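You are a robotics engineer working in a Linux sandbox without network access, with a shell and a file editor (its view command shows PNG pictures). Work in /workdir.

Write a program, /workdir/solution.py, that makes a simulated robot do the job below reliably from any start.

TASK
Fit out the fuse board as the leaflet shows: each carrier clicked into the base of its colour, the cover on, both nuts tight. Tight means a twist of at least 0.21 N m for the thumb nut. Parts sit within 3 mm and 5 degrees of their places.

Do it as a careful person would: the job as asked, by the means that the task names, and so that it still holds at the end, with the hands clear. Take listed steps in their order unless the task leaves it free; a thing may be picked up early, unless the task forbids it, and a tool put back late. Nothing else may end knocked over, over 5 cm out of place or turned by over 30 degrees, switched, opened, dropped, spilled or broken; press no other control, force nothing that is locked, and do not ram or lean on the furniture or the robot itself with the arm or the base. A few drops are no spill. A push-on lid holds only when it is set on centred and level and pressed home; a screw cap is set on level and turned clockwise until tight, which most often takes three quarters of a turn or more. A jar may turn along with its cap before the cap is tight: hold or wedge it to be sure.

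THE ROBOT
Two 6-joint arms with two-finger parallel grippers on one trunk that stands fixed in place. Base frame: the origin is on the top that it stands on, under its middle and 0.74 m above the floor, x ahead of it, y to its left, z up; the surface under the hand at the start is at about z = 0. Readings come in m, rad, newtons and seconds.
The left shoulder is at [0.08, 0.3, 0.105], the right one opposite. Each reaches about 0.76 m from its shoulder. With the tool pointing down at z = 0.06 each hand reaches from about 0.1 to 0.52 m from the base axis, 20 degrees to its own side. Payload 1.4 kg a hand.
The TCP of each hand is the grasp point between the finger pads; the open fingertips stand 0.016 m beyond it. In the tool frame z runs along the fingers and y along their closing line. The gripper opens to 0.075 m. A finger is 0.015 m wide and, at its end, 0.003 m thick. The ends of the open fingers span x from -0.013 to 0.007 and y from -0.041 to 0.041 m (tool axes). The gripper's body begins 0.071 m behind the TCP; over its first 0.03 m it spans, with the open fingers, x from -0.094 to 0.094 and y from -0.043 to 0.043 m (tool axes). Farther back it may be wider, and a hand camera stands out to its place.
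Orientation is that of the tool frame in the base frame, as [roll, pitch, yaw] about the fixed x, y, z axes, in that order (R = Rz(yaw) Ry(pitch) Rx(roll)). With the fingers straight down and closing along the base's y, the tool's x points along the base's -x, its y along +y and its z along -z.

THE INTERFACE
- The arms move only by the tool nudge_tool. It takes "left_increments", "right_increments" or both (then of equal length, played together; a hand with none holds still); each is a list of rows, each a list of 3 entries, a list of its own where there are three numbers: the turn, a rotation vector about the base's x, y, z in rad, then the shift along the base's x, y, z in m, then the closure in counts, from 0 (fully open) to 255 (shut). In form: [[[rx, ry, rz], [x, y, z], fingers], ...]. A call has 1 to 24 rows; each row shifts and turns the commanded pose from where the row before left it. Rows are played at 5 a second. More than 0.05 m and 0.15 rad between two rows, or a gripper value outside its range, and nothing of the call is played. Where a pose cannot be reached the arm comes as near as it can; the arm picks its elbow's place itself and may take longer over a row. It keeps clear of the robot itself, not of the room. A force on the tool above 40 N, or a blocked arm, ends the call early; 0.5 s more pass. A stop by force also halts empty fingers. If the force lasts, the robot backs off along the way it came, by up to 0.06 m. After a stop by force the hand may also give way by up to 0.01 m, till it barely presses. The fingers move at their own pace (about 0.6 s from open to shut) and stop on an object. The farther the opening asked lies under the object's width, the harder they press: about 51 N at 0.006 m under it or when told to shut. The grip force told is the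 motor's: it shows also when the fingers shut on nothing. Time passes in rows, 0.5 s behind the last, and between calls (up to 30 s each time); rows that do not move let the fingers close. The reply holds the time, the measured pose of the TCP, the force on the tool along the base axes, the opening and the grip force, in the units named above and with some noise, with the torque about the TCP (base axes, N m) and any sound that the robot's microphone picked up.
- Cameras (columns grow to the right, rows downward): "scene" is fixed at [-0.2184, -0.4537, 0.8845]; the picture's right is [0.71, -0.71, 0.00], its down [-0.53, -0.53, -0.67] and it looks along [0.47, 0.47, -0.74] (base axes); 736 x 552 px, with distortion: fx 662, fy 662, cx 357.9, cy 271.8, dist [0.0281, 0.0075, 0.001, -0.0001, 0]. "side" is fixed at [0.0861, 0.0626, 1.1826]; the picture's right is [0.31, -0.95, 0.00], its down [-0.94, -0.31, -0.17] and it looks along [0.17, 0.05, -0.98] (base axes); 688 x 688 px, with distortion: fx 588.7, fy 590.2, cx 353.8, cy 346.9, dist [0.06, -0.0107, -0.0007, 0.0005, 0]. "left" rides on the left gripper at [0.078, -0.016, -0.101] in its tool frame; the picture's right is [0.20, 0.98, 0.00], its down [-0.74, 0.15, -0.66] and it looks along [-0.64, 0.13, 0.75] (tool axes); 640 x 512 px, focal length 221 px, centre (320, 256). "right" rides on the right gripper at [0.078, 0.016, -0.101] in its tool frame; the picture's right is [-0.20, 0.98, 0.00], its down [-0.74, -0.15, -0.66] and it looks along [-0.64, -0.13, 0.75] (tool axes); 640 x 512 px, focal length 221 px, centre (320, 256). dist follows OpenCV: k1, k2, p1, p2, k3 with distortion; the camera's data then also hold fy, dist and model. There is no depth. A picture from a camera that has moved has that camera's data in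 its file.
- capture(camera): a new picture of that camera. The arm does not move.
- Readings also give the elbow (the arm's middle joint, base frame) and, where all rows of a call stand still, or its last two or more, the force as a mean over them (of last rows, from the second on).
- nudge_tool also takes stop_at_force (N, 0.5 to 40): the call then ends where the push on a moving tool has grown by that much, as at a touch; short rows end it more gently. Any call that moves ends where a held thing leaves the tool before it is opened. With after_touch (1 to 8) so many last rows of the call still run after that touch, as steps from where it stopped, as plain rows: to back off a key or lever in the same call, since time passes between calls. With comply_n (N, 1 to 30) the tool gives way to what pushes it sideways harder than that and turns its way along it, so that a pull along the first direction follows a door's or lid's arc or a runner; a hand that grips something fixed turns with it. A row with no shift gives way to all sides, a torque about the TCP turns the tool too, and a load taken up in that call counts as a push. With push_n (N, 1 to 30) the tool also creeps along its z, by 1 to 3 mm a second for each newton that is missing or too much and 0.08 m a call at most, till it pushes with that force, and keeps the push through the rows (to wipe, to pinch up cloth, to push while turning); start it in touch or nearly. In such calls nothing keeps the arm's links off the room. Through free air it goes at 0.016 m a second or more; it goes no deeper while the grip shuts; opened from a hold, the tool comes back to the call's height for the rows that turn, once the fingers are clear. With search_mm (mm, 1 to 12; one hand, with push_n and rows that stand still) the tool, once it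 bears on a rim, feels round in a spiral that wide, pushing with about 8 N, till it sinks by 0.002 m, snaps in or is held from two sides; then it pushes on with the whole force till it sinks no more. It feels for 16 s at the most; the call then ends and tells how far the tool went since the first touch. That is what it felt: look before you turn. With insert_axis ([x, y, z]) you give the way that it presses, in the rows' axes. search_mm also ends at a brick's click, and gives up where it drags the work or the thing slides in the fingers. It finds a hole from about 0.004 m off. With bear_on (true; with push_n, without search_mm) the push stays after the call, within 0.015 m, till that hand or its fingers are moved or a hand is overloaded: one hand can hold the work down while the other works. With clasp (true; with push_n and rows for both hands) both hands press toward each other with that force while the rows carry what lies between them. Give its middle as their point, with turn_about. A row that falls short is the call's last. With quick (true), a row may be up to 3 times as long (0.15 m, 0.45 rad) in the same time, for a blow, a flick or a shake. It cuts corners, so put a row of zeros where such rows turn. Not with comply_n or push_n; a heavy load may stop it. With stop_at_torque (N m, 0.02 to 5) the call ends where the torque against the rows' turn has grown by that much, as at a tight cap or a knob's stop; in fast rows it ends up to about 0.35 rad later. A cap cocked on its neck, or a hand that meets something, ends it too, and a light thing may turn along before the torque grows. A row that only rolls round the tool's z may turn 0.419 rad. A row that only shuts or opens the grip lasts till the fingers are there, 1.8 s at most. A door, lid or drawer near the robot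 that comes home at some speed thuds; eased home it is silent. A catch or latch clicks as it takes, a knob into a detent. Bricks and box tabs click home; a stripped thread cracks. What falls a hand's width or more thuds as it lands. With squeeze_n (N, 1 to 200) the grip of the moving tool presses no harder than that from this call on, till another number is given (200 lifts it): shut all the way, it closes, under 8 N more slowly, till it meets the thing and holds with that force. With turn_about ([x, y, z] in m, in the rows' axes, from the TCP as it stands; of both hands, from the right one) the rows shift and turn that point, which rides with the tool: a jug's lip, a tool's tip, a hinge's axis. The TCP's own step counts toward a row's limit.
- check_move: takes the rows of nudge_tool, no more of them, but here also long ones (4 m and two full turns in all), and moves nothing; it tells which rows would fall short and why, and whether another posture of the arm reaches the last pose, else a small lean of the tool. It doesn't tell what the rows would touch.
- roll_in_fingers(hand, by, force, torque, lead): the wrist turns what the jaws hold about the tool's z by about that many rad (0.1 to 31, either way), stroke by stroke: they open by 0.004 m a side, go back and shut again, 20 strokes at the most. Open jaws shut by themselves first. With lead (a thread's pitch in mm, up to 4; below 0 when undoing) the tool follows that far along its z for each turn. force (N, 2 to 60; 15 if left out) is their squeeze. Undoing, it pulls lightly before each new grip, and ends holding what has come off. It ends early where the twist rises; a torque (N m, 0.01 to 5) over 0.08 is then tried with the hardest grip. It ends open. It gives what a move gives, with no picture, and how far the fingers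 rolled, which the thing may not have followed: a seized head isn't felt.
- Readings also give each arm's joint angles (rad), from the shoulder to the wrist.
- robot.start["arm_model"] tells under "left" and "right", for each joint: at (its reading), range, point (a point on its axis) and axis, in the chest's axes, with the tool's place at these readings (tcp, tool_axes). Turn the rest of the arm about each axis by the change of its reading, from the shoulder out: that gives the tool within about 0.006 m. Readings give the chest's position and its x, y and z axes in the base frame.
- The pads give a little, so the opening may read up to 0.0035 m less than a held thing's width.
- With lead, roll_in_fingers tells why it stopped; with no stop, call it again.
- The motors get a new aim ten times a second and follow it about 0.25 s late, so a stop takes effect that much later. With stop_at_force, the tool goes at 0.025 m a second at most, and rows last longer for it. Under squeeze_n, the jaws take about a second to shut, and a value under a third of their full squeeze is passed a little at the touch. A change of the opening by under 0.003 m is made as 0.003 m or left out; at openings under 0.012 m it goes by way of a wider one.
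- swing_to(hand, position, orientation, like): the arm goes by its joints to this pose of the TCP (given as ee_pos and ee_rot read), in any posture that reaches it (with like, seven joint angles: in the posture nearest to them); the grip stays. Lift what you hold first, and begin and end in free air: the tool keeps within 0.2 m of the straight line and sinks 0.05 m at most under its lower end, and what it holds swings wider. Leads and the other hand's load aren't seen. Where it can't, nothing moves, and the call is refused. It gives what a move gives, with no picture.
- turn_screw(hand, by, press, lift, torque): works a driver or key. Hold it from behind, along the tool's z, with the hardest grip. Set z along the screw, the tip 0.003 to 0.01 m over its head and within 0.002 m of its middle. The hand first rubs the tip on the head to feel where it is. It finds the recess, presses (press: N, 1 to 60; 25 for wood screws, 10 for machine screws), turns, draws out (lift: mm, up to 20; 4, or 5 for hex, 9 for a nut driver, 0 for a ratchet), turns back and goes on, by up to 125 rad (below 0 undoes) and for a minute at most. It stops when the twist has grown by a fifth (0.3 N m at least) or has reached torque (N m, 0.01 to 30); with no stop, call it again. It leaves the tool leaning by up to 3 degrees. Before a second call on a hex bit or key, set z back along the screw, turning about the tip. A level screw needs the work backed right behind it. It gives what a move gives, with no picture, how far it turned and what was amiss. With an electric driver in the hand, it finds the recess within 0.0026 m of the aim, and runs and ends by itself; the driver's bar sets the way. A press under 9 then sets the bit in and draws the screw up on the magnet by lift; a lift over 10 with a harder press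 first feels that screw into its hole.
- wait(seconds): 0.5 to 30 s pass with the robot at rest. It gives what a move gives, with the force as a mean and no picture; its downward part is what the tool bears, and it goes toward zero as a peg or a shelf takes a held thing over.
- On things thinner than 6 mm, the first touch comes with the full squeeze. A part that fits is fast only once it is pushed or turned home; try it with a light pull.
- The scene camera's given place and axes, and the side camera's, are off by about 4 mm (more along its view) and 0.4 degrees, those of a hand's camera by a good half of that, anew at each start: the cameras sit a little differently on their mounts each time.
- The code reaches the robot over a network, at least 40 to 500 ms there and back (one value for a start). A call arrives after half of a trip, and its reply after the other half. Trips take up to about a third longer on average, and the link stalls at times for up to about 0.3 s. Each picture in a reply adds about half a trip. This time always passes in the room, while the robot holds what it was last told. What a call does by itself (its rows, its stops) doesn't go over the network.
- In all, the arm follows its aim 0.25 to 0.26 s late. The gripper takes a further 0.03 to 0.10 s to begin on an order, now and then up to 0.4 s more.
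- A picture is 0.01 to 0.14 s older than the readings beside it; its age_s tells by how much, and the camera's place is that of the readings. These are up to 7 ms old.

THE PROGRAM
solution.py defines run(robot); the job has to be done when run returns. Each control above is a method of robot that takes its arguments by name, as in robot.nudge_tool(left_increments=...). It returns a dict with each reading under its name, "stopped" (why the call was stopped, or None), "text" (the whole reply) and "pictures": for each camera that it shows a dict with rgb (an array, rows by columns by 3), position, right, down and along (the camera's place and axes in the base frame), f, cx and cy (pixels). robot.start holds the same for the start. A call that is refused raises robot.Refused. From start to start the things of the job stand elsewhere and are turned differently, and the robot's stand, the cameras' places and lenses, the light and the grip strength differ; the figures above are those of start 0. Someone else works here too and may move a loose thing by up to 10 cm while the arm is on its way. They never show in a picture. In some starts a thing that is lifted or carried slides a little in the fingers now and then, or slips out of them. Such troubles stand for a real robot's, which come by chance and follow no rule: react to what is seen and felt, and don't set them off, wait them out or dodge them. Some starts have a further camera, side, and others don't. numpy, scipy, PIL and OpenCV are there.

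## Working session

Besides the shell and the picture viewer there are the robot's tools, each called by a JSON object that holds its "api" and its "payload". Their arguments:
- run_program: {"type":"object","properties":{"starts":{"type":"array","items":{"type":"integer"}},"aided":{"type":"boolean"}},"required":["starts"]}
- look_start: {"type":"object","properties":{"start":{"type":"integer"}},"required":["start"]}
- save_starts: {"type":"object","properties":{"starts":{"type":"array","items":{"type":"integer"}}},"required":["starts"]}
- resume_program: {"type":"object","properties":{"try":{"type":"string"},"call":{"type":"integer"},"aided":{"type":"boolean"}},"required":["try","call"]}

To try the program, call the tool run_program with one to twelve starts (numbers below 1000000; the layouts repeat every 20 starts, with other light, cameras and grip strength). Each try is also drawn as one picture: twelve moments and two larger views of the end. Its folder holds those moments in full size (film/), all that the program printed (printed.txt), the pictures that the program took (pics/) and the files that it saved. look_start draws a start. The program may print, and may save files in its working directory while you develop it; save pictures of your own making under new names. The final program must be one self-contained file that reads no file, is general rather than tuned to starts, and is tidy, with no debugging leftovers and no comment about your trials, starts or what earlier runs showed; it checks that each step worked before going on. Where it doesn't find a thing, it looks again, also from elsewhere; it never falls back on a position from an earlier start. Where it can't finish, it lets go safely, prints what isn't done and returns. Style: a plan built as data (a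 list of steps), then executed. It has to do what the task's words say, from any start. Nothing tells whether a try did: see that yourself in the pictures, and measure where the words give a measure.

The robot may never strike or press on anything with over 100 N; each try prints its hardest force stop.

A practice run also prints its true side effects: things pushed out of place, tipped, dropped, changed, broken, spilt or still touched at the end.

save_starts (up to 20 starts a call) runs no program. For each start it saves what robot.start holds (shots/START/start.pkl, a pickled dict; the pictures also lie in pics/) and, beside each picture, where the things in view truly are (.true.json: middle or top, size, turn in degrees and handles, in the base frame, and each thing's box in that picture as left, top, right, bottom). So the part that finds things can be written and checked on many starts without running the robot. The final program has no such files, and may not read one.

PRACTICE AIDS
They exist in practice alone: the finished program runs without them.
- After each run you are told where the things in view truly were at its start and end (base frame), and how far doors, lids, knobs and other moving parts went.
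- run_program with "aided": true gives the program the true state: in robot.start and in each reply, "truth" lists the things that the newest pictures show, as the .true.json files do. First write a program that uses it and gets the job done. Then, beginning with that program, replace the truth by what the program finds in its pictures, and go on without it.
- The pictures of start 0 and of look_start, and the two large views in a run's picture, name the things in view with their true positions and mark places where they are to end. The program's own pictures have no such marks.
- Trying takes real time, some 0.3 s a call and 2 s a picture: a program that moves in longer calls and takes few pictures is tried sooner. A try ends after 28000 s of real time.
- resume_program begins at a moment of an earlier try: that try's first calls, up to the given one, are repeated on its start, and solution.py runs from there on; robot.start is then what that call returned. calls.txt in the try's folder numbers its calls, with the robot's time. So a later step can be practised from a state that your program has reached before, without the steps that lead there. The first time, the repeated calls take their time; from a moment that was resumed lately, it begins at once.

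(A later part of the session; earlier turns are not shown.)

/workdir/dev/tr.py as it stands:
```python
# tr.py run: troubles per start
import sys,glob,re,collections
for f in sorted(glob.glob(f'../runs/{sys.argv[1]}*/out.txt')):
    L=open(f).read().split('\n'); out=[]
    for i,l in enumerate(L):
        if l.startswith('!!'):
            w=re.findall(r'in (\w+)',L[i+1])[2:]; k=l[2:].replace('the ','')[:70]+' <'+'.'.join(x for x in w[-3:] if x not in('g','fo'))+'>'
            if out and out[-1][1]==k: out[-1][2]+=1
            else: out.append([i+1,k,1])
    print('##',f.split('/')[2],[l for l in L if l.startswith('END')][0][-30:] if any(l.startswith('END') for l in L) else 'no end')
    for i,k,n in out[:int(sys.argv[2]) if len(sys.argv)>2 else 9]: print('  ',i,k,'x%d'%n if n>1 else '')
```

{"api": "run_program", "payload": {"starts": [242,261,263,264,265,267,269,270,273,275,277,279], "aided": true}}

```text
start 242: the program ran to its end; ended at 2256 s after 985 calls; force stops 0; side effects: none; picture: runs/040_start242/film.png
truly, at the start (base frame, m): fuse base middle [0.277, -0.061, 0.012], turned -12.0 degrees; fuse base middle [0.304, 0.41, 0.012], turned -81.0 degrees; fuse base middle [0.18, 0.158, 0.012], turned -61.0 degrees; fuse base middle [0.25, 0.0, 0.012], turned -86.0 degrees; fuse base middle [0.363, 0.174, 0.012], turned -121.0 degrees; fuse base middle [0.098, 0.013, 0.012], turned -43.0 degrees; fuse cover middle [0.305, 0.279, 0.032], turned -3.0 degrees; fuse carrier middle [0.234, -0.141, 0.011], turned 68.0 degrees; fuse carrier middle [0.268, -0.535, 0.011], turned -5.0 degrees; fuse carrier middle [0.348, -0.527, 0.011], turned -85.0 degrees; fuse carrier middle [0.164, -0.078, 0.011], turned -35.0 degrees;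 fuse carrier middle [0.173, -0.276, 0.011], turned -157.0 degrees; fuse carrier middle [0.193, -0.467, 0.011], turned -53.0 degrees; thumb nut middle [0.203, -0.211, 0.008], turned -160.0 degrees; thumb nut middle [0.357, -0.461, 0.008], turned -178.0 degrees; carrier holder middle [0.325, -0.335, 0.01], turned -90.0 degrees
truly, at the end (base frame, m): fuse base middle [0.433, 0.047, 0.044], turned 90.0 degrees; fuse base middle [0.433, 0.008, 0.044], turned -90.0 degrees; fuse base middle [0.433, -0.03, 0.044], turned -90.0 degrees; fuse base middle [0.433, -0.069, 0.044], turned -90.0 degrees; fuse base middle [0.433, -0.109, 0.044], turned 90.0 degrees; fuse base middle [0.433, -0.147, 0.044], turned -90.0 degrees; fuse cover middle [0.434, -0.05, 0.075], turned -90.0 degrees; fuse carrier middle [0.433, 0.047, 0.062], turned 90.0 degrees; fuse carrier middle [0.433, 0.008, 0.062], turned 90.0 degrees; fuse carrier middle [0.433, -0.03, 0.062], turned -90.0 degrees; fuse carrier middle [0.433, -0.069, 0.062], turned 90.0 degrees; fuse carrier middle [0.433, -0.109, 0.062], turned 90.0 degrees; fuse carrier middle [0.432, -0.147, 0.062], turned 91.0 degrees; thumb nut middle [0.433, 0.082, 0.096], turned -175.0 degrees; thumb nut middle [0.433, -0.182, 0.096], turned 159.0 degrees; carrier holder middle [0.325, -0.335, 0.01], turned -90.0 degrees
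left []

start 261: the program ran to its end; ended at 2120 s after 1015 calls; force stops 0; side effects: none; picture: runs/040_start261/film.png
truly, at the start (base frame, m): fuse base middle [0.478, 0.38, 0.012], turned -18.0 degrees; fuse base middle [0.144, 0.067, 0.012], turned -137.0 degrees; fuse base middle [0.25, 0.133, 0.012], turned -17.0 degrees; fuse base middle [0.328, 0.2, 0.012], turned 105.0 degrees; fuse base middle [0.133, 0.183, 0.012], turned -170.0 degrees; fuse base middle [0.297, 0.005, 0.012], turned -41.0 degrees; fuse cover middle [0.34, 0.53, 0.032], turned 162.0 degrees; fuse carrier middle [0.173, -0.053, 0.011], turned -171.0 degrees; fuse carrier middle [0.32, 0.105, 0.011], turned 177.0 degrees; fuse carrier middle [0.142, -0.234, 0.011], turned 168.0 degrees; fuse carrier middle [0.266, -0.094, 0.011], turned 5.0 degrees; fuse carrier middle [0.259, -0.183, 0.011], turned -9.0 degrees; fuse carrier middle [0.469, -0.323, 0.011], turned -122.0 degrees; thumb nut middle [0.288, -0.368, 0.008], turned -29.0 degrees; thumb nut middle [0.345, -0.389, 0.008], turned -166.0 degrees; carrier holder middle [0.375, -0.185, 0.01], turned -90.0 degrees
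truly, at the end (base frame, m): fuse base middle [0.483, 0.197, 0.044], turned -90.0 degrees; fuse base middle [0.483, 0.159, 0.044], turned -90.0 degrees; fuse base middle [0.483, 0.12, 0.044], turned 90.0 degrees; fuse base middle [0.483, 0.081, 0.044], turned 90.0 degrees; fuse base middle [0.483, 0.042, 0.044], turned 90.0 degrees; fuse base middle [0.483, 0.003, 0.044], turned -90.0 degrees; fuse cover middle [0.484, 0.1, 0.075], turned 90.0 degrees; fuse carrier middle [0.483, 0.197, 0.062], turned -90.0 degrees; fuse carrier middle [0.483, 0.159, 0.062], turned -90.0 degrees; fuse carrier middle [0.483, 0.12, 0.062], turned -90.0 degrees; fuse carrier middle [0.483, 0.081, 0.062], turned -90.0 degrees; fuse carrier middle [0.483, 0.042, 0.062], turned -90.0 degrees; fuse carrier middle [0.483, 0.003, 0.062], turned 90.0 degrees; thumb nut middle [0.483, 0.232, 0.096], turned 124.0 degrees; thumb nut middle [0.483, -0.032, 0.096], turned 175.0 degrees; carrier holder middle [0.375, -0.185, 0.01], turned -90.0 degrees
left []

start 263: the program ran to its end; ended at 3776 s after 908 calls; force stops 0; side effects: none; picture: runs/040_start263/film.png
truly, at the start (base frame, m): fuse base middle [0.419, 0.16, 0.012], turned 153.0 degrees; fuse base middle [0.205, 0.129, 0.012], turned 19.0 degrees; fuse base middle [0.267, -0.118, 0.012], turned -77.0 degrees; fuse base middle [0.484, 0.197, 0.012], turned 64.0 degrees; fuse base middle [0.233, 0.047, 0.012], turned 94.0 degrees; fuse base middle [0.487, 0.126, 0.012], turned 59.0 degrees; fuse cover middle [0.358, 0.285, 0.032], turned 3.0 degrees; fuse carrier middle [0.298, -0.185, 0.011], turned 6.0 degrees; fuse carrier middle [0.167, -0.444, 0.011], turned 20.0 degrees; fuse carrier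 middle [0.273, -0.273, 0.011], turned -6.0 degrees; fuse carrier middle [0.321, -0.56, 0.011], turned 164.0 degrees; fuse carrier middle [0.414, -0.555, 0.011], turned 99.0 degrees; fuse carrier middle [0.348, -0.279, 0.019], turned 177.0 degrees; thumb nut middle [0.186, -0.273, 0.008], turned 150.0 degrees; thumb nut middle [0.162, -0.375, 0.008], turned -122.0 degrees; carrier holder middle [0.375, -0.385, 0.01], turned -90.0 degrees
truly, at the end (base frame, m): fuse base middle [0.483, -0.003, 0.044], turned 90.0 degrees; fuse base middle [0.483, -0.042, 0.044], turned -90.0 degrees; fuse base middle [0.483, -0.081, 0.044], turned -90.0 degrees; fuse base middle [0.483, -0.12, 0.044], turned -90.0 degrees; fuse base middle [0.483, -0.159, 0.044], turned 90.0 degrees; fuse base middle [0.483, -0.197, 0.044], turned -90.0 degrees; fuse cover middle [0.483, -0.1, 0.075], turned -90.0 degrees; fuse carrier middle [0.483, -0.003, 0.062], turned -90.0 degrees; fuse carrier middle [0.483, -0.042, 0.062], turned 90.0 degrees; fuse carrier middle [0.483, -0.081, 0.062], turned 90.0 degrees; fuse carrier middle [0.483, -0.12, 0.062], turned 90.0 degrees; fuse carrier middle [0.483, -0.159, 0.062], turned -90.0 degrees; fuse carrier middle [0.483, -0.197, 0.062], turned 90.0 degrees; thumb nut middle [0.483, 0.032, 0.102], turned 72.0 degrees; thumb nut middle [0.162, -0.375, 0.008], turned -122.0 degrees; carrier holder middle [0.375, -0.385, 0.01], turned -90.0 degrees
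left ['the right nut']

start 264: the program ran to its end; ended at 2495 s after 1034 calls; force stops 1, the hardest at 40 N; side effects: none; picture: runs/040_start264/film.png
truly, at the start (base frame, m): fuse base middle [0.455, 0.275, 0.012], turned -155.0 degrees; fuse base middle [0.234, 0.202, 0.012], turned -106.0 degrees; fuse base middle [0.211, 0.109, 0.012], turned 165.0 degrees; fuse base middle [0.148, 0.01, 0.012], turned 119.0 degrees; fuse base middle [0.333, 0.362, 0.012], turned -107.0 degrees; fuse base middle [0.227, 0.324, 0.012], turned 159.0 degrees; fuse cover middle [0.132, 0.473, 0.032], turned 8.0 degrees; fuse carrier middle [0.381, -0.377, 0.011], turned -89.0 degrees; fuse carrier middle [0.178, -0.264, 0.011], turned 157.0 degrees; fuse carrier middle [0.449, -0.18, 0.011], turned -72.0 degrees; fuse carrier middle [0.208, -0.399, 0.011], turned 127.0 degrees; fuse carrier middle [0.243, 0.029, 0.011], turned 132.0 degrees; fuse carrier middle [0.175, -0.156, 0.011], turned 110.0 degrees; thumb nut middle [0.215, -0.096, 0.008], turned 108.0 degrees; thumb nut middle [0.282, -0.426, 0.008], turned 174.0 degrees; carrier holder middle [0.325, -0.235, 0.01], turned -90.0 degrees
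truly, at the end (base frame, m): fuse base middle [0.433, 0.147, 0.044], turned -90.0 degrees; fuse base middle [0.433, 0.109, 0.044], turned -90.0 degrees; fuse base middle [0.433, 0.07, 0.044], turned -90.0 degrees; fuse base middle [0.433, 0.031, 0.044], turned -90.0 degrees; fuse base middle [0.433, -0.009, 0.044], turned -90.0 degrees; fuse base middle [0.433, -0.047, 0.044], turned 90.0 degrees; fuse cover middle [0.433, 0.051, 0.075], turned -90.0 degrees; fuse carrier middle [0.433, 0.147, 0.062], turned -90.0 degrees; fuse carrier middle [0.433, 0.109, 0.062], turned -90.0 degrees; fuse carrier middle [0.432, 0.07, 0.062], turned -90.0 degrees; fuse carrier middle [0.433, 0.031, 0.062], turned -90.0 degrees; fuse carrier middle [0.433, -0.009, 0.062], turned 90.0 degrees; fuse carrier middle [0.432, -0.047, 0.062], turned 90.0 degrees; thumb nut middle [0.433, -0.082, 0.096], turned 100.0 degrees; thumb nut middle [0.433, 0.182, 0.096], turned 147.0 degrees; carrier holder middle [0.325, -0.235, 0.01], turned -90.0 degrees
left []

start 265: the program ran to its end; ended at 1937 s after 881 calls; force stops 0; side effects: none; picture: runs/040_start265/film.png
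truly, at the start (base frame, m): fuse base middle [0.198, 0.159, 0.012], turned 173.0 degrees; fuse base middle [0.121, 0.034, 0.012], turned 171.0 degrees; fuse base middle [0.134, 0.133, 0.012], turned 69.0 degrees; fuse base middle [0.185, 0.044, 0.012], turned -130.0 degrees; fuse base middle [0.268, 0.347, 0.012], turned -85.0 degrees; fuse base middle [0.273, 0.066, 0.012], turned 105.0 degrees; fuse cover middle [0.277, 0.429, 0.032], turned -176.0 degrees; fuse carrier middle [0.391, -0.19, 0.015], turned -92.0 degrees; fuse carrier middle [0.258, -0.472, 0.011], turned -166.0 degrees; fuse carrier middle [0.411, -0.425, 0.011], turned 11.0 degrees; fuse carrier middle [0.208, -0.163, 0.011], turned 150.0 degrees; fuse carrier middle [0.256, -0.09, 0.011], turned -19.0 degrees; fuse carrier middle [0.173, -0.045, 0.011], turned 65.0 degrees; thumb nut middle [0.179, -0.229, 0.008], turned 24.0 degrees; thumb nut middle [0.219, -0.411, 0.008], turned -85.0 degrees; carrier holder middle [0.325, -0.285, 0.01], turned -90.0 degrees
truly, at the end (base frame, m): fuse base middle [0.433, 0.097, 0.044], turned -90.0 degrees; fuse base middle [0.433, 0.059, 0.044], turned -90.0 degrees; fuse base middle [0.433, 0.02, 0.044], turned 90.0 degrees; fuse base middle [0.433, -0.02, 0.044], turned 90.0 degrees; fuse base middle [0.433, -0.058, 0.044], turned -90.0 degrees; fuse base middle [0.433, -0.097, 0.044], turned 90.0 degrees; fuse cover middle [0.433, 0.001, 0.075], turned 90.0 degrees; fuse carrier middle [0.433, 0.097, 0.062], turned 90.0 degrees; fuse carrier middle [0.433, 0.059, 0.062], turned -90.0 degrees; fuse carrier middle [0.433, 0.02, 0.062], turned -90.0 degrees; fuse carrier middle [0.433, -0.02, 0.062], turned 90.0 degrees; fuse carrier middle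 [0.433, -0.058, 0.062], turned -90.0 degrees; fuse carrier middle [0.433, -0.097, 0.062], turned 90.0 degrees; thumb nut middle [0.433, -0.132, 0.096], turned 70.0 degrees; thumb nut middle [0.433, 0.132, 0.096], turned -104.0 degrees; carrier holder middle [0.325, -0.285, 0.01], turned -90.0 degrees
left []

start 267: the program ran to its end; ended at 2408 s after 1205 calls; force stops 0; side effects: none; picture: runs/040_start267/film.png
truly, at the start (base frame, m): fuse base middle [0.354, 0.238, 0.012], turned -119.0 degrees; fuse base middle [0.339, -0.01, 0.012], turned 103.0 degrees; fuse base middle [0.559, 0.16, 0.012], turned -30.0 degrees; fuse base middle [0.192, -0.054, 0.012], turned 112.0 degrees; fuse base middle [0.368, 0.099, 0.012], turned -146.0 degrees; fuse base middle [0.125, 0.174, 0.012], turned 92.0 degrees; fuse cover middle [0.47, 0.304, 0.032], turned -87.0 degrees; fuse carrier middle [0.378, -0.076, 0.011], turned -7.0 degrees; fuse carrier middle [0.259, -0.213, 0.011], turned -79.0 degrees; fuse carrier middle [0.563, -0.269, 0.011], turned -53.0 degrees; fuse carrier middle [0.45, -0.289, 0.026], turned -21.0 degrees; fuse carrier middle [0.207, -0.351, 0.011], turned -43.0 degrees; fuse carrier middle [0.527, -0.402, 0.011], turned 16.0 degrees; thumb nut middle [0.368, -0.475, 0.008], turned -77.0 degrees; thumb nut middle [0.298, -0.373, 0.008], turned -3.0 degrees; carrier holder middle [0.41, -0.353, 0.01], turned -86.0 degrees
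truly, at the end (base frame, m): fuse base middle [0.533, 0.048, 0.044], turned -90.0 degrees; fuse base middle [0.533, 0.009, 0.044], turned 90.0 degrees; fuse base middle [0.533, -0.031, 0.044], turned -90.0 degrees; fuse base middle [0.533, -0.07, 0.044], turned -90.0 degrees; fuse base middle [0.533, -0.109, 0.044], turned 90.0 degrees; fuse base middle [0.533, -0.147, 0.044], turned 90.0 degrees; fuse cover middle [0.533, -0.051, 0.075], turned -90.0 degrees; fuse carrier middle [0.532, 0.048, 0.062], turned -90.0 degrees; fuse carrier middle [0.533, 0.009, 0.062], turned -90.0 degrees; fuse carrier middle [0.533, -0.031, 0.062], turned 90.0 degrees; fuse carrier middle [0.533, -0.07, 0.062], turned -90.0 degrees; fuse carrier middle [0.533, -0.109, 0.062], turned 90.0 degrees; fuse carrier middle [0.533, -0.147, 0.062], turned -90.0 degrees; thumb nut middle [0.533, 0.082, 0.096], turned 69.0 degrees; thumb nut middle [0.533, -0.182, 0.096], turned -20.0 degrees; carrier holder middle [0.41, -0.353, 0.01], turned -86.0 degrees
left []

start 269: the program ran to its end; ended at 2427 s after 1171 calls; force stops 0; side effects: none; picture: runs/040_start269/film.png
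truly, at the start (base frame, m): fuse base middle [0.321, 0.249, 0.012], turned -73.0 degrees; fuse base middle [0.32, 0.321, 0.012], turned 35.0 degrees; fuse base middle [0.52, 0.312, 0.012], turned 35.0 degrees; fuse base middle [0.332, 0.177, 0.012], turned 69.0 degrees; fuse base middle [0.287, 0.108, 0.012], turned 47.0 degrees; fuse base middle [0.165, 0.164, 0.012], turned 92.0 degrees; fuse cover middle [0.38, 0.44, 0.032], turned 179.0 degrees; fuse carrier middle [0.306, -0.336, 0.011], turned 127.0 degrees; fuse carrier middle [0.282, -0.141, 0.011], turned -113.0 degrees; fuse carrier middle [0.528, -0.361, 0.011], turned 5.0 degrees; fuse carrier middle [0.436, -0.367, 0.011], turned -76.0 degrees; fuse carrier middle [0.37, 0.039, 0.011], turned 45.0 degrees; fuse carrier middle [0.501, -0.485, 0.011], turned -125.0 degrees; thumb nut middle [0.371, -0.468, 0.008], turned 114.0 degrees; thumb nut middle [0.281, -0.228, 0.008], turned 138.0 degrees; carrier holder middle [0.425, -0.235, 0.01], turned -90.0 degrees
truly, at the end (base frame, m): fuse base middle [0.533, 0.147, 0.044], turned -90.0 degrees; fuse base middle [0.533, 0.109, 0.044], turned 90.0 degrees; fuse base middle [0.533, 0.07, 0.044], turned 90.0 degrees; fuse base middle [0.533, 0.031, 0.044], turned 90.0 degrees; fuse base middle [0.533, -0.009, 0.044], turned -90.0 degrees; fuse base middle [0.533, -0.047, 0.044], turned 90.0 degrees; fuse cover middle [0.534, 0.051, 0.075], turned 90.0 degrees; fuse carrier middle [0.533, 0.147, 0.062], turned 89.0 degrees; fuse carrier middle [0.534, 0.109, 0.062], turned -90.0 degrees; fuse carrier middle [0.533, 0.07, 0.062], turned -91.0 degrees; fuse carrier middle [0.533, 0.031, 0.062], turned -90.0 degrees; fuse carrier middle [0.533, -0.009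, 0.062], turned 90.0 degrees; fuse carrier middle [0.533, -0.048, 0.062], turned 90.0 degrees; thumb nut middle [0.533, -0.082, 0.096], turned 107.0 degrees; thumb nut middle [0.533, 0.182, 0.096], turned 131.0 degrees; carrier holder middle [0.425, -0.235, 0.01], turned -90.0 degrees
left []

start 270: the program ran to its end; ended at 2129 s after 962 calls; force stops 0; side effects: none; picture: runs/040_start270/film.png
truly, at the start (base frame, m): fuse base middle [0.435, 0.27, 0.012], turned 151.0 degrees; fuse base middle [0.379, 0.194, 0.012], turned 30.0 degrees; fuse base middle [0.386, 0.497, 0.012], turned 72.0 degrees; fuse base middle [0.287, 0.185, 0.012], turned 161.0 degrees; fuse base middle [0.182, 0.262, 0.012], turned 112.0 degrees; fuse base middle [0.363, 0.055, 0.012], turned -42.0 degrees; fuse cover middle [0.397, 0.369, 0.032], turned -1.0 degrees; fuse carrier middle [0.508, -0.458, 0.011], turned -169.0 degrees; fuse carrier middle [0.532, -0.379, 0.011], turned -140.0 degrees; fuse carrier middle [0.35, -0.177, 0.011], turned -68.0 degrees; fuse carrier middle [0.338, -0.388, 0.011], turned 76.0 degrees; fuse carrier middle [0.274, 0.087, 0.011], turned 48.0 degrees; fuse carrier middle [0.232, -0.219, 0.011], turned -46.0 degrees; thumb nut middle [0.641, -0.227, 0.008], turned 170.0 degrees; thumb nut middle [0.403, -0.501, 0.008], turned -157.0 degrees; carrier holder middle [0.425, -0.285, 0.01], turned -90.0 degrees
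truly, at the end (base frame, m): fuse base middle [0.533, 0.097, 0.044], turned 90.0 degrees; fuse base middle [0.533, 0.059, 0.044], turned 90.0 degrees; fuse base middle [0.533, 0.02, 0.044], turned 90.0 degrees; fuse base middle [0.533, -0.02, 0.044], turned 90.0 degrees; fuse base middle [0.533, -0.059, 0.044], turned 90.0 degrees; fuse base middle [0.533, -0.097, 0.044], turned -90.0 degrees; fuse cover middle [0.534, -0.001, 0.075], turned -90.0 degrees; fuse carrier middle [0.533, 0.097, 0.062], turned -90.0 degrees; fuse carrier middle [0.532, 0.059, 0.062], turned -90.0 degrees; fuse carrier middle [0.533, 0.02, 0.062], turned -91.0 degrees; fuse carrier middle [0.533, -0.02, 0.062], turned -91.0 degrees; fuse carrier middle [0.532, -0.059, 0.062], turned -90.0 degrees; fuse carrier middle [0.533, -0.097, 0.062], turned 91.0 degrees; thumb nut middle [0.533, -0.132, 0.096], turned 149.0 degrees; thumb nut middle [0.533, 0.132, 0.096], turned -15.0 degrees; carrier holder middle [0.425, -0.285, 0.01], turned -90.0 degrees
left []

start 273: the program ran to its end; ended at 2235 s after 1084 calls; force stops 0; side effects: none; picture: runs/040_start273/film.png
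truly, at the start (base frame, m): fuse base middle [0.297, -0.052, 0.012], turned 80.0 degrees; fuse base middle [0.237, 0.361, 0.012], turned -103.0 degrees; fuse base middle [0.4, 0.154, 0.012], turned -111.0 degrees; fuse base middle [0.518, 0.111, 0.012], turned 112.0 degrees; fuse base middle [0.2, 0.023, 0.012], turned -171.0 degrees; fuse base middle [0.489, 0.17, 0.012], turned -108.0 degrees; fuse cover middle [0.315, 0.266, 0.032], turned -4.0 degrees; fuse carrier middle [0.211, -0.107, 0.011], turned 53.0 degrees; fuse carrier middle [0.444, -0.311, 0.011], turned 107.0 degrees; fuse carrier middle [0.246, -0.58, 0.011], turned 55.0 degrees; fuse carrier middle [0.259, -0.332, 0.011], turned -15.0 degrees; fuse carrier middle [0.539, -0.329, 0.011], turned -25.0 degrees; fuse carrier middle [0.317, -0.592, 0.011], turned -93.0 degrees; thumb nut middle [0.218, -0.441, 0.008], turned -162.0 degrees; thumb nut middle [0.308, -0.254, 0.008], turned -78.0 degrees; carrier holder middle [0.411, -0.403, 0.01], turned -91.0 degrees
truly, at the end (base frame, m): fuse base middle [0.483, -0.003, 0.044], turned 90.0 degrees; fuse base middle [0.483, -0.042, 0.044], turned 90.0 degrees; fuse base middle [0.483, -0.081, 0.044], turned -90.0 degrees; fuse base middle [0.483, -0.12, 0.044], turned -90.0 degrees; fuse base middle [0.483, -0.159, 0.044], turned 90.0 degrees; fuse base middle [0.483, -0.197, 0.044], turned 90.0 degrees; fuse cover middle [0.484, -0.1, 0.075], turned 90.0 degrees; fuse carrier middle [0.483, -0.003, 0.062], turned -90.0 degrees; fuse carrier middle [0.482, -0.042, 0.062], turned 90.0 degrees; fuse carrier middle [0.483, -0.081, 0.062], turned 90.0 degrees; fuse carrier middle [0.483, -0.12, 0.062], turned 90.0 degrees; fuse carrier middle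 [0.483, -0.159, 0.062], turned 90.0 degrees; fuse carrier middle [0.483, -0.197, 0.062], turned 90.0 degrees; thumb nut middle [0.483, -0.232, 0.096], turned -179.0 degrees; thumb nut middle [0.483, 0.032, 0.096], turned -69.0 degrees; carrier holder middle [0.411, -0.403, 0.01], turned -91.0 degrees
left []

start 275: the program ran to its end; ended at 2082 s after 981 calls; force stops 0; side effects: none; picture: runs/040_start275/film.png
truly, at the start (base frame, m): fuse base middle [0.412, 0.02, 0.012], turned -23.0 degrees; fuse base middle [0.355, -0.124, 0.012], turned -121.0 degrees; fuse base middle [0.379, -0.069, 0.012], turned 96.0 degrees; fuse base middle [0.269, -0.195, 0.012], turned 50.0 degrees; fuse base middle [0.297, -0.069, 0.012], turned 177.0 degrees; fuse base middle [0.443, 0.087, 0.012], turned -103.0 degrees; fuse cover middle [0.207, 0.112, 0.032], turned 171.0 degrees; fuse carrier middle [0.53, -0.513, 0.011], turned -6.0 degrees; fuse carrier middle [0.285, -0.26, 0.011], turned -178.0 degrees; fuse carrier middle [0.323, -0.42, 0.011], turned -11.0 degrees; fuse carrier middle [0.509, -0.666, 0.011], turned -12.0 degrees; fuse carrier middle [0.355, -0.216, 0.011], turned -26.0 degrees; fuse carrier middle [0.249, -0.363, 0.011], turned -174.0 degrees; thumb nut middle [0.365, -0.643, 0.008], turned 9.0 degrees; thumb nut middle [0.388, -0.366, 0.008], turned -26.0 degrees; carrier holder middle [0.425, -0.535, 0.01], turned -90.0 degrees
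truly, at the end (base frame, m): fuse base middle [0.533, -0.153, 0.044], turned -90.0 degrees; fuse base middle [0.533, -0.192, 0.044], turned -90.0 degrees; fuse base middle [0.533, -0.231, 0.044], turned 90.0 degrees; fuse base middle [0.533, -0.27, 0.044], turned 90.0 degrees; fuse base middle [0.533, -0.309, 0.044], turned 90.0 degrees; fuse base middle [0.533, -0.347, 0.044], turned -90.0 degrees; fuse cover middle [0.534, -0.25, 0.075], turned 90.0 degrees; fuse carrier middle [0.533, -0.153, 0.062], turned 90.0 degrees; fuse carrier middle [0.533, -0.192, 0.062], turned 90.0 degrees; fuse carrier middle [0.533, -0.231, 0.062], turned 90.0 degrees; fuse carrier middle [0.533, -0.27, 0.062], turned 90.0 degrees; fuse carrier middle [0.533, -0.309, 0.062], turned 90.0 degrees; fuse carrier middle [0.533, -0.347, 0.062], turned 91.0 degrees; thumb nut middle [0.533, -0.382, 0.096], turned 51.0 degrees; thumb nut middle [0.533, -0.118, 0.096], turned -47.0 degrees; carrier holder middle [0.425, -0.535, 0.01], turned -90.0 degrees
left []

start 277: the program ran to its end; ended at 2205 s after 1044 calls; force stops 0; side effects: none; picture: runs/040_start277/film.png
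truly, at the start (base frame, m): fuse base middle [0.498, 0.114, 0.012], turned 68.0 degrees; fuse base middle [0.355, -0.003, 0.012], turned 102.0 degrees; fuse base middle [0.504, 0.169, 0.012], turned -67.0 degrees; fuse base middle [0.319, 0.142, 0.012], turned -105.0 degrees; fuse base middle [0.223, -0.031, 0.012], turned 82.0 degrees; fuse base middle [0.342, -0.137, 0.012], turned -84.0 degrees; fuse cover middle [0.416, 0.318, 0.032], turned 0.0 degrees; fuse carrier middle [0.312, -0.206, 0.011], turned -118.0 degrees; fuse carrier middle [0.186, -0.418, 0.011], turned 36.0 degrees; fuse carrier middle [0.207, -0.181, 0.011], turned 122.0 degrees; fuse carrier middle [0.287, -0.293, 0.011], turned 48.0 degrees; fuse carrier middle [0.32, -0.071, 0.011], turned 115.0 degrees; fuse carrier middle [0.547, -0.379, 0.011], turned -30.0 degrees; thumb nut middle [0.284, -0.588, 0.008], turned 50.0 degrees; thumb nut middle [0.487, -0.577, 0.008], turned 7.0 degrees; carrier holder middle [0.425, -0.435, 0.01], turned -90.0 degrees
truly, at the end (base frame, m): fuse base middle [0.533, -0.053, 0.044], turned 90.0 degrees; fuse base middle [0.533, -0.092, 0.044], turned 90.0 degrees; fuse base middle [0.533, -0.131, 0.044], turned -90.0 degrees; fuse base middle [0.533, -0.17, 0.044], turned 90.0 degrees; fuse base middle [0.533, -0.208, 0.044], turned 91.0 degrees; fuse base middle [0.533, -0.248, 0.044], turned -90.0 degrees; fuse cover middle [0.534, -0.151, 0.075], turned -90.0 degrees; fuse carrier middle [0.533, -0.053, 0.062], turned 90.0 degrees; fuse carrier middle [0.533, -0.092, 0.062], turned 90.0 degrees; fuse carrier middle [0.533, -0.131, 0.062], turned 90.0 degrees; fuse carrier middle [0.533, -0.17, 0.062], turned -90.0 degrees; fuse carrier middle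 [0.533, -0.209, 0.062], turned 90.0 degrees; fuse carrier middle [0.533, -0.248, 0.062], turned -89.0 degrees; thumb nut middle [0.533, -0.018, 0.096], turned 43.0 degrees; thumb nut middle [0.533, -0.282, 0.096], turned -14.0 degrees; carrier holder middle [0.425, -0.435, 0.01], turned -90.0 degrees
left []

start 279: the program ran to its end; ended at 2298 s after 1010 calls; force stops 0; side effects: none; picture: runs/040_start279/film.png
truly, at the start (base frame, m): fuse base middle [0.401, 0.092, 0.012], turned 157.0 degrees; fuse base middle [0.356, -0.249, 0.012], turned -63.0 degrees; fuse base middle [0.282, 0.026, 0.012], turned -128.0 degrees; fuse base middle [0.55, 0.08, 0.012], turned 14.0 degrees; fuse base middle [0.292, -0.13, 0.012], turned 90.0 degrees; fuse base middle [0.463, 0.144, 0.012], turned 133.0 degrees; fuse cover middle [0.278, 0.319, 0.032], turned 38.0 degrees; fuse carrier middle [0.264, -0.248, 0.011], turned 102.0 degrees; fuse carrier middle [0.389, -0.555, 0.011], turned -7.0 degrees; fuse carrier middle [0.53, -0.381, 0.011], turned -156.0 degrees; fuse carrier middle [0.511, -0.564, 0.011], turned -19.0 degrees; fuse carrier middle [0.452, -0.678, 0.011], turned 20.0 degrees; fuse carrier middle [0.259, -0.391, 0.011], turned 106.0 degrees; thumb nut middle [0.374, -0.192, 0.008], turned -78.0 degrees; thumb nut middle [0.199, -0.518, 0.008], turned 21.0 degrees; carrier holder middle [0.425, -0.435, 0.01], turned -90.0 degrees
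truly, at the end (base frame, m): fuse base middle [0.533, -0.053, 0.044], turned 90.0 degrees; fuse base middle [0.533, -0.092, 0.044], turned -90.0 degrees; fuse base middle [0.533, -0.131, 0.044], turned 90.0 degrees; fuse base middle [0.533, -0.17, 0.044], turned -90.0 degrees; fuse base middle [0.533, -0.209, 0.044], turned 90.0 degrees; fuse base middle [0.533, -0.247, 0.044], turned 90.0 degrees; fuse cover middle [0.534, -0.15, 0.075], turned 90.0 degrees; fuse carrier middle [0.533, -0.053, 0.062], turned 90.0 degrees; fuse carrier middle [0.533, -0.092, 0.062], turned 91.0 degrees; fuse carrier middle [0.533, -0.131, 0.062], turned 91.0 degrees; fuse carrier middle [0.533, -0.17, 0.062], turned -90.0 degrees; fuse carrier middle [0.533, -0.209, 0.062], turned 91.0 degrees; fuse carrier middle [0.533, -0.247, 0.062], turned 90.0 degrees; thumb nut middle [0.533, -0.282, 0.096], turned -100.0 degrees; thumb nut middle [0.533, -0.018, 0.096], turned 24.0 degrees; carrier holder middle [0.425, -0.435, 0.01], turned -90.0 degrees
left []
```

```bash
cd /workdir/dev; ls -l --time-style=full-iso ../runs/040_*/out.txt ../runs/037_*/out.txt ../runs/036_*/out.txt| awk '{print $7,$9}' | cut -c1-8,19-; python tr.py 040 14 | cut -c1-150
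```

```text
09:23:52 ../runs/036_start229/out.txt
09:26:01 ../runs/036_start230/out.txt
09:18:57 ../runs/036_start231/out.txt
09:14:43 ../runs/036_start232/out.txt
09:30:37 ../runs/036_start233/out.txt
09:15:35 ../runs/036_start234/out.txt
09:20:50 ../runs/036_start236/out.txt
09:21:08 ../runs/036_start237/out.txt
09:21:35 ../runs/036_start238/out.txt
09:21:36 ../runs/036_start239/out.txt
10:51:56 ../runs/037_start240/out.txt
14:27:53 ../runs/037_start242/out.txt
10:52:25 ../runs/037_start245/out.txt
11:01:30 ../runs/037_start246/out.txt
11:14:43 ../runs/037_start247/out.txt
10:55:42 ../runs/037_start248/out.txt
12:45:13 ../runs/037_start250/out.txt
10:57:29 ../runs/037_start253/out.txt
10:59:30 ../runs/037_start255/out.txt
11:05:12 ../runs/037_start256/out.txt
16:38:04 ../runs/040_start242/out.txt
16:31:13 ../runs/040_start261/out.txt
17:26:10 ../runs/040_start263/out.txt
16:38:17 ../runs/040_start264/out.txt
16:13:50 ../runs/040_start265/out.txt
16:42:58 ../runs/040_start267/out.txt
16:37:24 ../runs/040_start269/out.txt
16:29:56 ../runs/040_start270/out.txt
16:33:53 ../runs/040_start273/out.txt
16:19:52 ../runs/040_start275/out.txt
16:21:23 ../runs/040_start277/out.txt
16:35:52 ../runs/040_start279/out.txt
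## 040_start242 END [] cpu 588.705475519
   53 black base: black base is not where it was <take.pick_up.close_in> 
## 040_start261 END [] cpu 552.383783425
   18 white base: CHAOS <seat.enter.hv> 
   111 yellow carrier: right hand was stopped <close_in.move.run_free> 
## 040_start263 right nut'] cpu 2513.473283467
   276 right nut: it could not be taken <enter.fetch.fetch> 
## 040_start264 END [] cpu 549.83059802
   187 left nut: CHAOS <seat.enter.hv> 
   206 right nut: nut is not where it was <take.pick_up.inspect> 
   211 right nut: nut is not seen in hand <pick_up.measure_hold> 
   215 right nut: left hand was stopped <travel.glide.run_free> 
## 040_start265 END [] cpu 425.560126736
   170 cover: left hand was stopped <close_in.move.run_free> 
## 040_start267 END [] cpu 753.142701519
   41 green base: green base is not where it was <take.pick_up.close_in> 
   57 green base: it does not go in <seat.enter> x3
   163 yellow carrier: yellow carrier is not seen in hand <pick_up.measure_hold> 
## 040_start269 END [] cpu 495.26460878
   15 white base: white base is not where it was <take.pick_up.close_in> 
   79 red carrier: red carrier is not seen in hand <hand_over.measure_hold> 
   101 red carrier: it does not go in <click.enter> x2
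   147 red carrier: it does not click <click> 
## 040_start270 END [] cpu 482.001845688
## 040_start273 END [] cpu 532.851329976
   21 white base: white base is not seen in hand <sight.measure_hold> x3
   106 white carrier: white carrier is not seen in hand <pick_up.measure_hold> 
   108 white carrier: white carrier is not seen in hand <hand_over.measure_hold> x3
   134 yellow carrier: right hand was stopped <travel.glide.run_free> 
## 040_start275 END [] cpu 419.123092916
## 040_start277 END [] cpu 420.245156824
## 040_start279 END [] cpu 546.579612656
   25 yellow base: yellow base is not where it was <take.pick_up.close_in> 
```

```bash
cd /workdir/dev; sed -n '/== the left nut/,$p' ../runs/040_start263/out.txt | grep -v "^line" | cut -c1-170 | uniq -c | head -70
```

```text
      1 == the left nut t=1445 call 664 cpu 429
      1   pick nut [ 0.147 -0.378  0.008] rs-6:0.46
     28   pick nut [ 0.144 -0.383 -0.004] NONE
      1   pick nut [ 0.176 -0.277  0.008] rs-24:0.75
      1   pick nut [ 0.176 -0.278 -0.002] rs-24:0.11
      1   loca 740#185 bf0 s0.65 c1.00 n67 [ 0.1766 -0.2773  0.0086] b nut [0.186, -0.273, 0.008] y150.0 t0
      1   meas 746#186 bf0 65/67/64 hold [-0.23 -0.19 -0.44  0.03  0.79 -0.04] w28.9 rel [-296.7 -174.8   37.1] b nut [0.187, -0.275, 0.037] y150.0 t0
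      1   meas 750#187 bf1 61/58/61 hold [ 0.14 -0.02 -1.35  0.19  0.7   0.04] w28.9 rel [-217.5   47.4   45.9] b nut [0.265, -0.053, 0.046] y-9.0 t0
      1   pick nut [ 0.265 -0.063  0.008] ls30:0.86
      1   loca 762#189 bf1 s0.82 c0.95 n83 [ 0.2651 -0.0625  0.0076] b nut [0.265, -0.056, 0.008] y-9.0 t0
      1   meas 768#190 bf1 87/87/87 hold [-0.27 -0.03  0.    0.47 -0.57 -0.26] w29.1 rel [-218.9   46.1   31.5] b nut [0.264, -0.054, 0.032] y-9.0 t1
      1 == the left nut t=2515 call 768 cpu 1457
      1   meas 771#191 bf1 86/86/86 hold [-0.06 -0.05 -0.3   0.35 -0.36 -0.18] w29.1 rel [ -3.5 133.3 129.1] b nut [0.479, 0.033, 0.129] y73.0 t0
      1   meas 776#192 bf1 84/82/86 hold [-0.21 -0.01 -0.08  0.33 -0.45 -0.17] w29.1 rel [  0.3 131.6 116.5] b nut [0.483, 0.032, 0.117] y73.0 t0
      1    [780 2552s] the left tool went since the first touch: [-0.0002, 0.0005, -0.0014]
      1   offs 1.7 -1.8 8.4
      1   loca 785#193 bf1 s0.76 c0.81 n88 [0.4868 0.0156 0.102 ] b nut [0.483, 0.032, 0.102] y72.0 t0
      1   offs 0.4 -0.0 0.3
      1 == the right nut t=2558 call 785 cpu 1461
      1   pick nut [ 0.146 -0.38   0.008] rs-18:0.34
     10   pick nut [ 0.145 -0.381 -0.005] NONE
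      1   pick nut [ 0.145 -0.38   0.008] rs-18:0.33
     13   pick nut [ 0.146 -0.381 -0.005] NONE
      1   pick nut [ 0.147 -0.38   0.008] rs-18:0.35
      3   pick nut [ 0.145 -0.381 -0.005] NONE
      1   pick nut [ 0.146 -0.379  0.008] rs-18:0.34
      7   pick nut [ 0.145 -0.381 -0.006] NONE
      1 !!the right nut: it could not be taken
      1 END ['the right nut'] cpu 2513.473283467
```

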